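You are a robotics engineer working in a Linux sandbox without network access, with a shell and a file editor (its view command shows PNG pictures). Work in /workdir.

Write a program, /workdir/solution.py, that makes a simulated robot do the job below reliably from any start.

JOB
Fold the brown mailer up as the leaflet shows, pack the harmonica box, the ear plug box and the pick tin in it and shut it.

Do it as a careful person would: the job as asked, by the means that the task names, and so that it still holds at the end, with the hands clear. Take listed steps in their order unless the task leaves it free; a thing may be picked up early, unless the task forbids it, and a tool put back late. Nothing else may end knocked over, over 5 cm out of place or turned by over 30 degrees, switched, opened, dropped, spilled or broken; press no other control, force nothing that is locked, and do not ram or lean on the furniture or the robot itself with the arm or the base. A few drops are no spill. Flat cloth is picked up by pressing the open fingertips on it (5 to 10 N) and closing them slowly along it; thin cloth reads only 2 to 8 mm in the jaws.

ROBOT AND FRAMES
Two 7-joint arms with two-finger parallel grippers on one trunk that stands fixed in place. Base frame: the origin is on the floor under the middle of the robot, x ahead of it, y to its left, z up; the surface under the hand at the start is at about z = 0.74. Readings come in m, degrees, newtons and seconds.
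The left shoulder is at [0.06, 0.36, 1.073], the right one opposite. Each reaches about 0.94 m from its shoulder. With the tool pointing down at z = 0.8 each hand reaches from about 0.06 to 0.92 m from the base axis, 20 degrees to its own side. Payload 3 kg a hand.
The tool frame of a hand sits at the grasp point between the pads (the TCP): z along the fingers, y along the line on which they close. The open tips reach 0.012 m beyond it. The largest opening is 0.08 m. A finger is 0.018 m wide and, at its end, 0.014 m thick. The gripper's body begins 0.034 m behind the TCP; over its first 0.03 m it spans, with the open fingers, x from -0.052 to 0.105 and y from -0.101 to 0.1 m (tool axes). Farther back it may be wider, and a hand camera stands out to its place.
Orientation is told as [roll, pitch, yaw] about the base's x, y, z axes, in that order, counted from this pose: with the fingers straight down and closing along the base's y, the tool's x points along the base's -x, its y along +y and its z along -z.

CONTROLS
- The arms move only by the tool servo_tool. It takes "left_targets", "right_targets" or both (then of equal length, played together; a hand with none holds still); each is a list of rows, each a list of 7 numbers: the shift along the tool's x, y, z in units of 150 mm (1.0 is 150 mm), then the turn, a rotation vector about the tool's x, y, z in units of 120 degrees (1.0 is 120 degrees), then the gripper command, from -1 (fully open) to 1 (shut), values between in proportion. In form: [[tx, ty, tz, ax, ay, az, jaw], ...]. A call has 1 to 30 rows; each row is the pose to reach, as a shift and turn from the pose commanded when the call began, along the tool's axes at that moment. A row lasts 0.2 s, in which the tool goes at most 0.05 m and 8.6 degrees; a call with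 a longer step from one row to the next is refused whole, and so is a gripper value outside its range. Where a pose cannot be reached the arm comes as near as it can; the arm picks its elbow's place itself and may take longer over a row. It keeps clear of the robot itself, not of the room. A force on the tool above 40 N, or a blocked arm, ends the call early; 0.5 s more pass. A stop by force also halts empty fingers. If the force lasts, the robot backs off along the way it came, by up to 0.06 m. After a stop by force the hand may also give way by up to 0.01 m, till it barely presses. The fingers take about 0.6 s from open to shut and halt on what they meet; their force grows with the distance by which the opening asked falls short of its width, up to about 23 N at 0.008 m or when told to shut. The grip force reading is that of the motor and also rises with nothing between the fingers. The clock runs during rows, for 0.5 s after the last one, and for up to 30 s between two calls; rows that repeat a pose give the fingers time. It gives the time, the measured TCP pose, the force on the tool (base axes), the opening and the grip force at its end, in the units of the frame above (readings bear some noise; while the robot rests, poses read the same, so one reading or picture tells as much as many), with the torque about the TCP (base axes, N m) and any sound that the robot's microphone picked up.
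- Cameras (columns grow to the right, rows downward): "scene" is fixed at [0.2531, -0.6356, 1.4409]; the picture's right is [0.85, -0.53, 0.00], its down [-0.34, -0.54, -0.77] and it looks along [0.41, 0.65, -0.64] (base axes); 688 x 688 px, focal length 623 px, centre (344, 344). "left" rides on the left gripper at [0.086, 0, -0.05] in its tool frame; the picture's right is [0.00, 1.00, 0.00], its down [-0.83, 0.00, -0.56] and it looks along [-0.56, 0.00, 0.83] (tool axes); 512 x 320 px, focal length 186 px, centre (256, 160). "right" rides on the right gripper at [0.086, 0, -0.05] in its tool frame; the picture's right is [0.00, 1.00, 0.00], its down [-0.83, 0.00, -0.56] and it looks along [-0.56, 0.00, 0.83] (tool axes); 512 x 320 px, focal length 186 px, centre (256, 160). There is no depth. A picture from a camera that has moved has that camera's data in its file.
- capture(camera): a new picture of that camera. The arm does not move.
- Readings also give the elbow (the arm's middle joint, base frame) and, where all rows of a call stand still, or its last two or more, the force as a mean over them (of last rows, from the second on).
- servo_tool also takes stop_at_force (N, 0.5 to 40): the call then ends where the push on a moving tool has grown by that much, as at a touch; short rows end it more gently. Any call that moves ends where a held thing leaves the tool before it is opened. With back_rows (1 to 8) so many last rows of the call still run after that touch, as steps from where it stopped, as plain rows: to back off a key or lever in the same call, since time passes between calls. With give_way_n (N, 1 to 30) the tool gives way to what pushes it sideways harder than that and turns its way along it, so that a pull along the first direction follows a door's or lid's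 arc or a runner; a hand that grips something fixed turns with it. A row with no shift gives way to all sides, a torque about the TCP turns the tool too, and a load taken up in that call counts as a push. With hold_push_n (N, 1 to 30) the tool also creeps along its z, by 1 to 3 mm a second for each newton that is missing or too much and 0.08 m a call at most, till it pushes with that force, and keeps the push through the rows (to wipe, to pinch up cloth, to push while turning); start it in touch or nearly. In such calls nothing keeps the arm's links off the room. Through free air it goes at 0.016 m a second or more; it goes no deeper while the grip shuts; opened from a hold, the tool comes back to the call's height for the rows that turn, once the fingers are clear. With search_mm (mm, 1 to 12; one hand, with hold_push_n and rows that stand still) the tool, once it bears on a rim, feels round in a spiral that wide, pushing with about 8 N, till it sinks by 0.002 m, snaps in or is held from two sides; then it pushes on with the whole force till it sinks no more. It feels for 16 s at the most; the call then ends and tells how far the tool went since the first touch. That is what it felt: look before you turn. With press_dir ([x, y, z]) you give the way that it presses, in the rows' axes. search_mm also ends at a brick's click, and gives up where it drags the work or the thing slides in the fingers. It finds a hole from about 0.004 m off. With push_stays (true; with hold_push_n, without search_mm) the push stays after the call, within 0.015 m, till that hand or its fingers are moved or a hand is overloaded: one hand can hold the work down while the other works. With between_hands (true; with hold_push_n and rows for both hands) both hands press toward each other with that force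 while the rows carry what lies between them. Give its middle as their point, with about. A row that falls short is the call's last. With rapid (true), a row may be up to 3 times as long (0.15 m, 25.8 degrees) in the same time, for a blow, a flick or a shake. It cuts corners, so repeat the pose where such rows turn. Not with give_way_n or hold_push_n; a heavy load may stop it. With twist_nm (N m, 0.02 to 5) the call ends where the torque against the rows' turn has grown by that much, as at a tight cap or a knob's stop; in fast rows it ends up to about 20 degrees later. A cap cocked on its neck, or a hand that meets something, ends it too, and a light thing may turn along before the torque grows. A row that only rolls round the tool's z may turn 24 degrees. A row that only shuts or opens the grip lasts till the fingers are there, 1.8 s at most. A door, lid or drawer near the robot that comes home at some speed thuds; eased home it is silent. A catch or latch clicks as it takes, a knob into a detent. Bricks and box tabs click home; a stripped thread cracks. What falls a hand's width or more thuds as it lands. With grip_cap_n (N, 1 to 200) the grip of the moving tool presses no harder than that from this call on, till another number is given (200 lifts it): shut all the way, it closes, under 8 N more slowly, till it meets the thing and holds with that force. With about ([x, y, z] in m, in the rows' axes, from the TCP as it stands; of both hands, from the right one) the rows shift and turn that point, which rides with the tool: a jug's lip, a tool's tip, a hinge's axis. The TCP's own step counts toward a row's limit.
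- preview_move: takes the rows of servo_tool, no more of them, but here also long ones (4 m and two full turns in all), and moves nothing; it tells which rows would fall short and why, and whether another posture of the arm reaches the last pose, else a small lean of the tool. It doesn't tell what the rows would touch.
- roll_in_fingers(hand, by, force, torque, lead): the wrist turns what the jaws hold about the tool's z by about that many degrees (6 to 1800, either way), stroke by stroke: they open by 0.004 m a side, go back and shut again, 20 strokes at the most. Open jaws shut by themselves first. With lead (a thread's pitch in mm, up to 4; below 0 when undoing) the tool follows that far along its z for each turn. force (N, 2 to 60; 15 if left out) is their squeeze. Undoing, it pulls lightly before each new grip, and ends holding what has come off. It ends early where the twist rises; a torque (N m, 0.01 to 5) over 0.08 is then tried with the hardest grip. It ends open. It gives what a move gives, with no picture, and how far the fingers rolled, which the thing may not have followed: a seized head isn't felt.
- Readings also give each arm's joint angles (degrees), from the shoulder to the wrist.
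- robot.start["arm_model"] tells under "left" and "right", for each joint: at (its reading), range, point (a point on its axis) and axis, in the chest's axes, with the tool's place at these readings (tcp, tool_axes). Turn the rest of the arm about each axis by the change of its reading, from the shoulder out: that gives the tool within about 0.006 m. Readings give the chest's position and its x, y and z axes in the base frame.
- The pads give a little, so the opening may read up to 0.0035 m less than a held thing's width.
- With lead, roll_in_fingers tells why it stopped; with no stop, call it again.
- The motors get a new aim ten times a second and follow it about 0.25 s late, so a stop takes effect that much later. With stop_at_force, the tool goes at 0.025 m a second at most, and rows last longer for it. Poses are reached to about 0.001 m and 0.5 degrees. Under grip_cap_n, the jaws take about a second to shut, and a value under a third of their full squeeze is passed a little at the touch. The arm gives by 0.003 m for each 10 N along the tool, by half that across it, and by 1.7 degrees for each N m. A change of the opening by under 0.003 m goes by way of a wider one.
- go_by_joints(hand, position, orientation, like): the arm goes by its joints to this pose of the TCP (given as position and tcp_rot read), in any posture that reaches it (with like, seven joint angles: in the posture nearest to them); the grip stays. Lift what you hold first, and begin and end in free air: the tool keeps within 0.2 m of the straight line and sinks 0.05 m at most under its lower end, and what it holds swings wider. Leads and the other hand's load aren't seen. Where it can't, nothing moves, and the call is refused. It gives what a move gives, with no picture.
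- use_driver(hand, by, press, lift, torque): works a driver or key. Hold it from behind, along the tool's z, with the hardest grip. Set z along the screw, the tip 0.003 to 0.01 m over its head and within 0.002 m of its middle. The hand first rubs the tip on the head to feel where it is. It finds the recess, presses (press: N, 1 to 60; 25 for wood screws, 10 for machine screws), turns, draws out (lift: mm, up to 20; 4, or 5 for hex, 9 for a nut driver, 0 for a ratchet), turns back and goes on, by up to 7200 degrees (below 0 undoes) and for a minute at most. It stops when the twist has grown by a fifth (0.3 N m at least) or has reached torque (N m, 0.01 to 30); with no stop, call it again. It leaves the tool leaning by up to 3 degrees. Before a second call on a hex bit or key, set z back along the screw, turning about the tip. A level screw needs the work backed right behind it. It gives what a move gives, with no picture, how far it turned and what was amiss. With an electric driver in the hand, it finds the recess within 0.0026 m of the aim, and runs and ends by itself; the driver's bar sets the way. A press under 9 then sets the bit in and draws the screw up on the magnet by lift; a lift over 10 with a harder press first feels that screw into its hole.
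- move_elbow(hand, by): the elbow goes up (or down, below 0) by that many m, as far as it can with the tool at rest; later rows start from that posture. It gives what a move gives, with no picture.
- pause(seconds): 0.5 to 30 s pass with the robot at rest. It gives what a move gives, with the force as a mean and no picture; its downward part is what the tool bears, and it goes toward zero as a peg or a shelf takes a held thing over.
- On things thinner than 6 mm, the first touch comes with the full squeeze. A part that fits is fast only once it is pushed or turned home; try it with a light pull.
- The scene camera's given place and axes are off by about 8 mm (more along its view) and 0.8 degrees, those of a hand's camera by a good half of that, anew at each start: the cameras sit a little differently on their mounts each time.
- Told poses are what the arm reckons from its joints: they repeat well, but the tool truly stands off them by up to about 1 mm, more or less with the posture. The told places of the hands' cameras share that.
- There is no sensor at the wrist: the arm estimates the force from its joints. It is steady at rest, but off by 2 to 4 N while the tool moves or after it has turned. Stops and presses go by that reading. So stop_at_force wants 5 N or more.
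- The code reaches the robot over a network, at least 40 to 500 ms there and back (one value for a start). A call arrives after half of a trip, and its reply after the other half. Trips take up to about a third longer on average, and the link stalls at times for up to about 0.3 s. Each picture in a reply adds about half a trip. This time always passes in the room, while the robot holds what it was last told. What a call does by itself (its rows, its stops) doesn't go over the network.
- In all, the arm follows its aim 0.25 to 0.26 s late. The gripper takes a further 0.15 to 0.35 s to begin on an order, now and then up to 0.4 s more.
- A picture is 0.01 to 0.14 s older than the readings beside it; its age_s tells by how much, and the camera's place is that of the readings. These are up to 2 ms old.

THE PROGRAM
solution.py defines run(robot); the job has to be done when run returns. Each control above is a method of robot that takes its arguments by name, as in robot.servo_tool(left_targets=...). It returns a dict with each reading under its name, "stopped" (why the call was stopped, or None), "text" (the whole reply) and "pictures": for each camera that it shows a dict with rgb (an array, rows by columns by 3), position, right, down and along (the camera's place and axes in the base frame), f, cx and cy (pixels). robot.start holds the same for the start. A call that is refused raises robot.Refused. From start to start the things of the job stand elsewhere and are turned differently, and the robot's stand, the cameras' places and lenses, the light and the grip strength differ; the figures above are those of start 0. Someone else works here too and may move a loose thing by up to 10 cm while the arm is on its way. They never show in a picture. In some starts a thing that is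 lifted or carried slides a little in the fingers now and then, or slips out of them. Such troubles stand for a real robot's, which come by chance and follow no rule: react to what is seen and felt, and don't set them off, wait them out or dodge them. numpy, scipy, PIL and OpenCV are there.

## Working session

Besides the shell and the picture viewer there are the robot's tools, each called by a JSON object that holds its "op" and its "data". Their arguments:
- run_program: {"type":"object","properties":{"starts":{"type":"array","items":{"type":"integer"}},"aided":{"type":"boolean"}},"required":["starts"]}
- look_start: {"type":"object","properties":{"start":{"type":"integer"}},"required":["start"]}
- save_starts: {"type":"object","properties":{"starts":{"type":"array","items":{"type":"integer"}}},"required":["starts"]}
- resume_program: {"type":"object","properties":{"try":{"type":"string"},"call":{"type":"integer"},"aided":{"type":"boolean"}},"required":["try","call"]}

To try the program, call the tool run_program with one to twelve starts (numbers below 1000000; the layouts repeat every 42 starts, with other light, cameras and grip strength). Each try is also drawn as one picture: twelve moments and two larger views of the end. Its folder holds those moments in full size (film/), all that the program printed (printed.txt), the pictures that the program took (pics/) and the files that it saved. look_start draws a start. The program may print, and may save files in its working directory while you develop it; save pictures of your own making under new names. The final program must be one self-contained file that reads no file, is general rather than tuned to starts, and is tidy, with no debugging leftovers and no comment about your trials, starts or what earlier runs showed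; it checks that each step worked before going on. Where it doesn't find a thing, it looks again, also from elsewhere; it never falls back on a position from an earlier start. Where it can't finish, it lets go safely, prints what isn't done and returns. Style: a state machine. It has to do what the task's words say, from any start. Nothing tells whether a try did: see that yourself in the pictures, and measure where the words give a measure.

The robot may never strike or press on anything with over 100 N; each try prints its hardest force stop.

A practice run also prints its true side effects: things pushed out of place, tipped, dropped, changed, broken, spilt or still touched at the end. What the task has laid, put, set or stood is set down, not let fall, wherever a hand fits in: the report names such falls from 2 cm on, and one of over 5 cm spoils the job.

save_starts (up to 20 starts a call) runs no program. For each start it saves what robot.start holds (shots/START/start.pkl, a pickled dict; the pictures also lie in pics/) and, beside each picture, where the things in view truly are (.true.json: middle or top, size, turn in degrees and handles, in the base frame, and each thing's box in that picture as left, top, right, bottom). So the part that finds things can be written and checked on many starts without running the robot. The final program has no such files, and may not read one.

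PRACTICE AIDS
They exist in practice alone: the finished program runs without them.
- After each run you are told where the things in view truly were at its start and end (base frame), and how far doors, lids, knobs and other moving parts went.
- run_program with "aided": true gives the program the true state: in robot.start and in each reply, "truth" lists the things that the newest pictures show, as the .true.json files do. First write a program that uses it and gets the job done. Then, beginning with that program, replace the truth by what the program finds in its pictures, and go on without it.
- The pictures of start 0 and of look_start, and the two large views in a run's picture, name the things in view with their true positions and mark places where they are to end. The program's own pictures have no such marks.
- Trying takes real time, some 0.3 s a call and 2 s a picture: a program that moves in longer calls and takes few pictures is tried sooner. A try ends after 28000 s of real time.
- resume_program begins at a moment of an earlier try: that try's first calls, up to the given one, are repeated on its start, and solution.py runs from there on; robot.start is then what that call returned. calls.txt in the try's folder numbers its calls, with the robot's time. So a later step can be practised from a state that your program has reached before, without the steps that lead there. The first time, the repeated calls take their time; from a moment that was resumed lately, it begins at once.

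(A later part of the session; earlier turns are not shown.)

View /tmp/pk1.png

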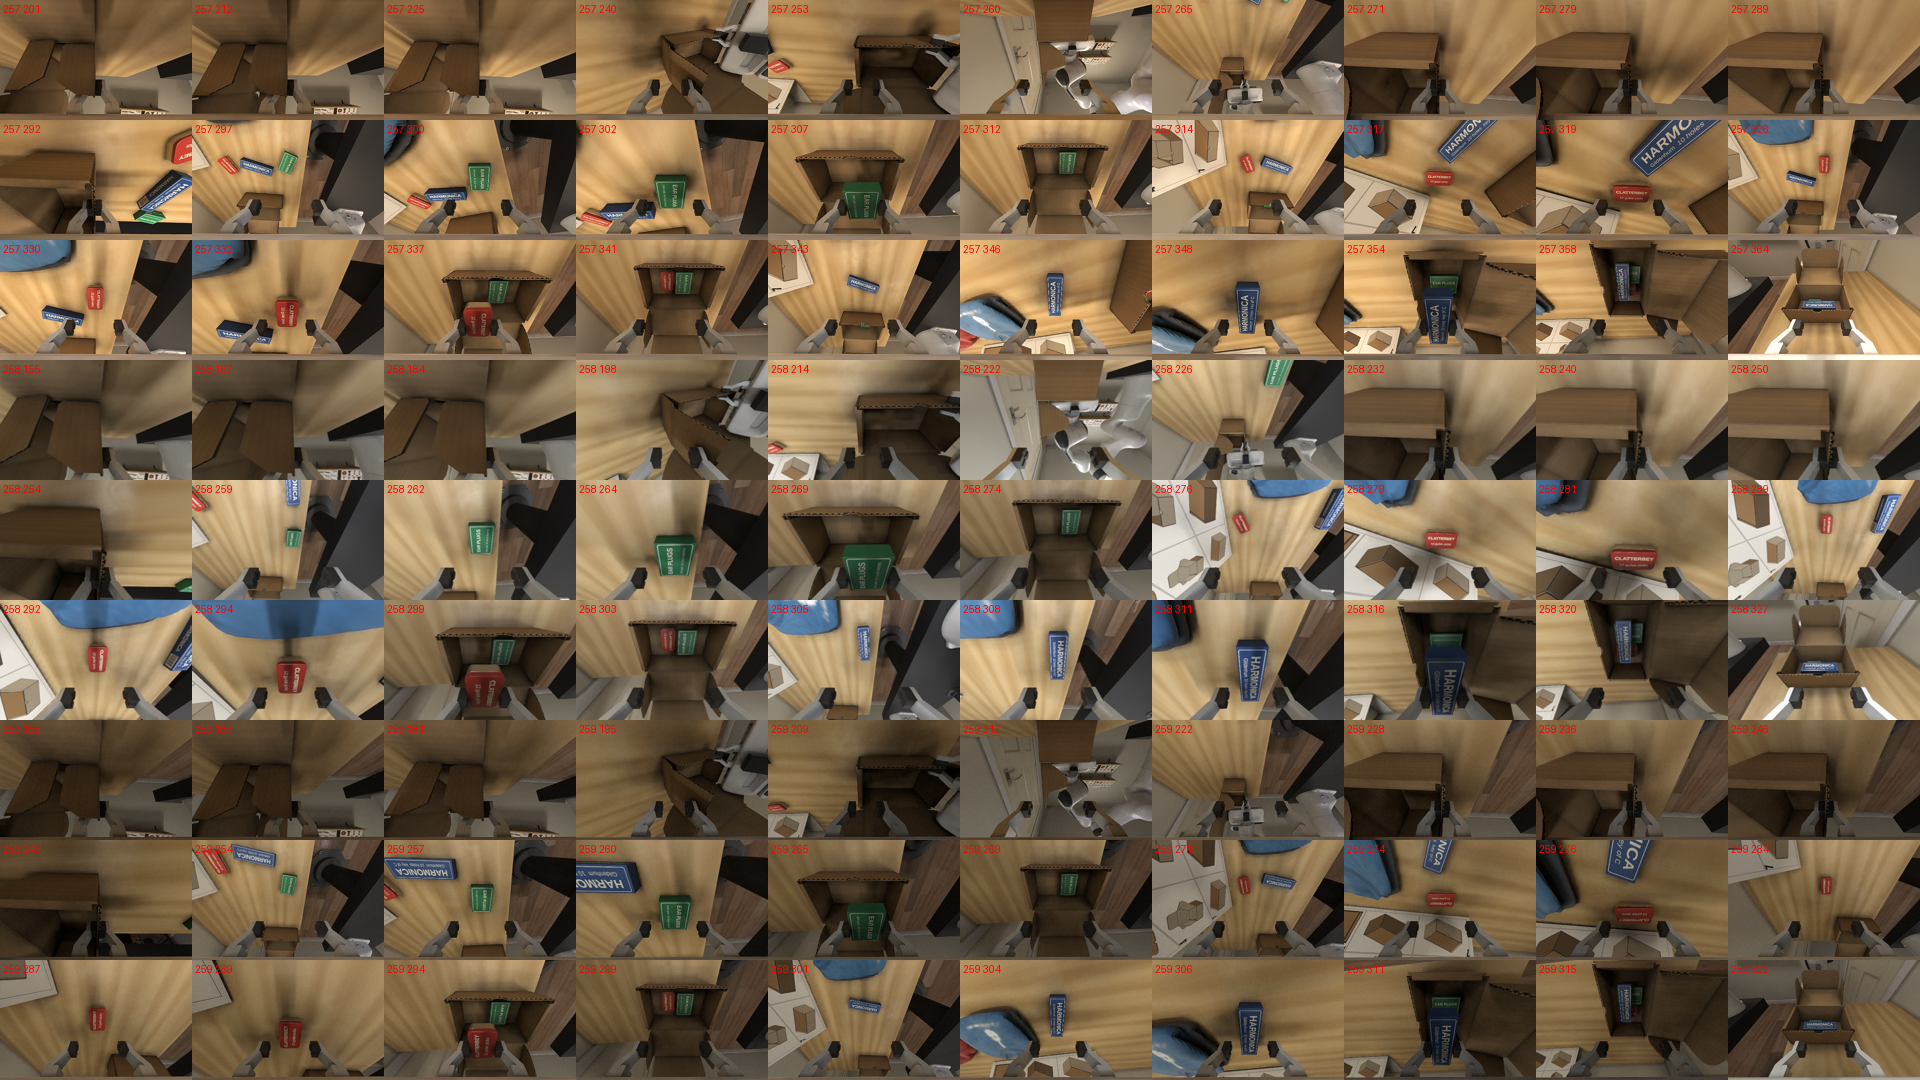

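View /tmp/pk2.png

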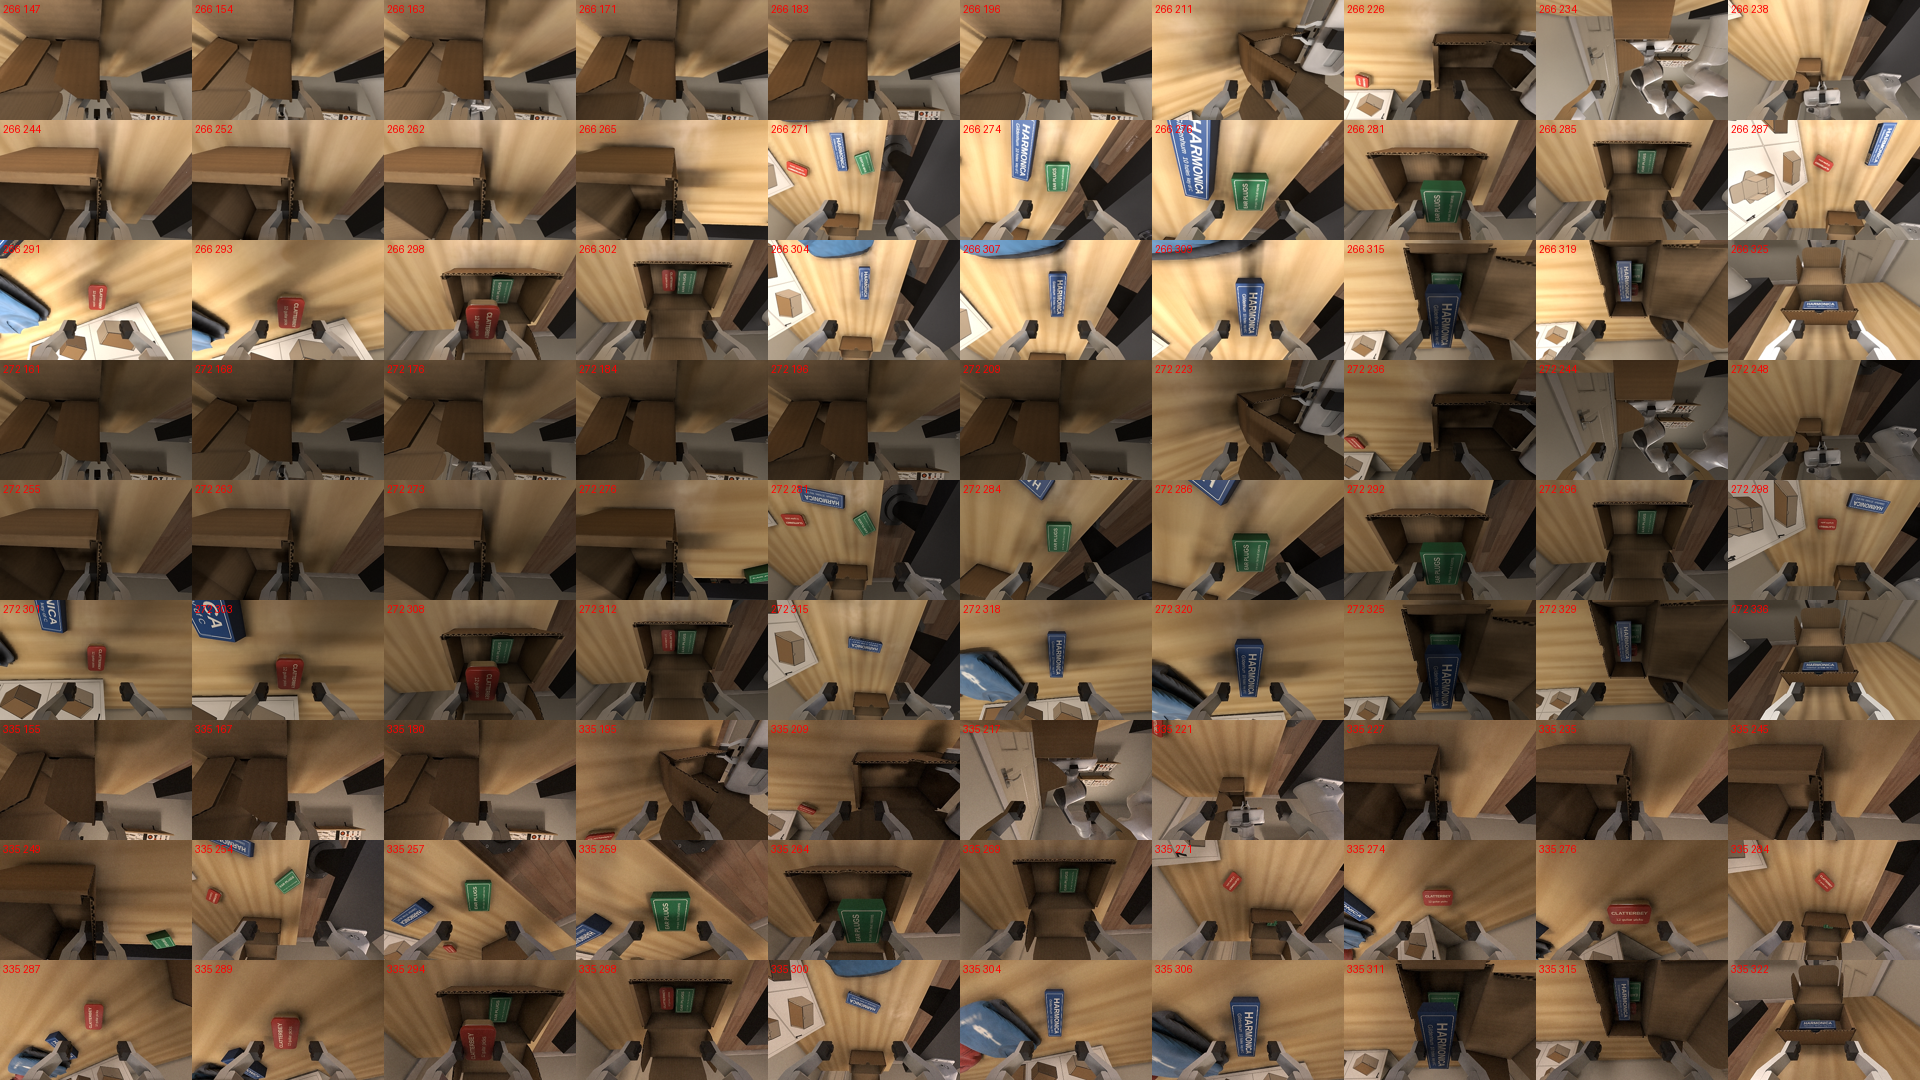

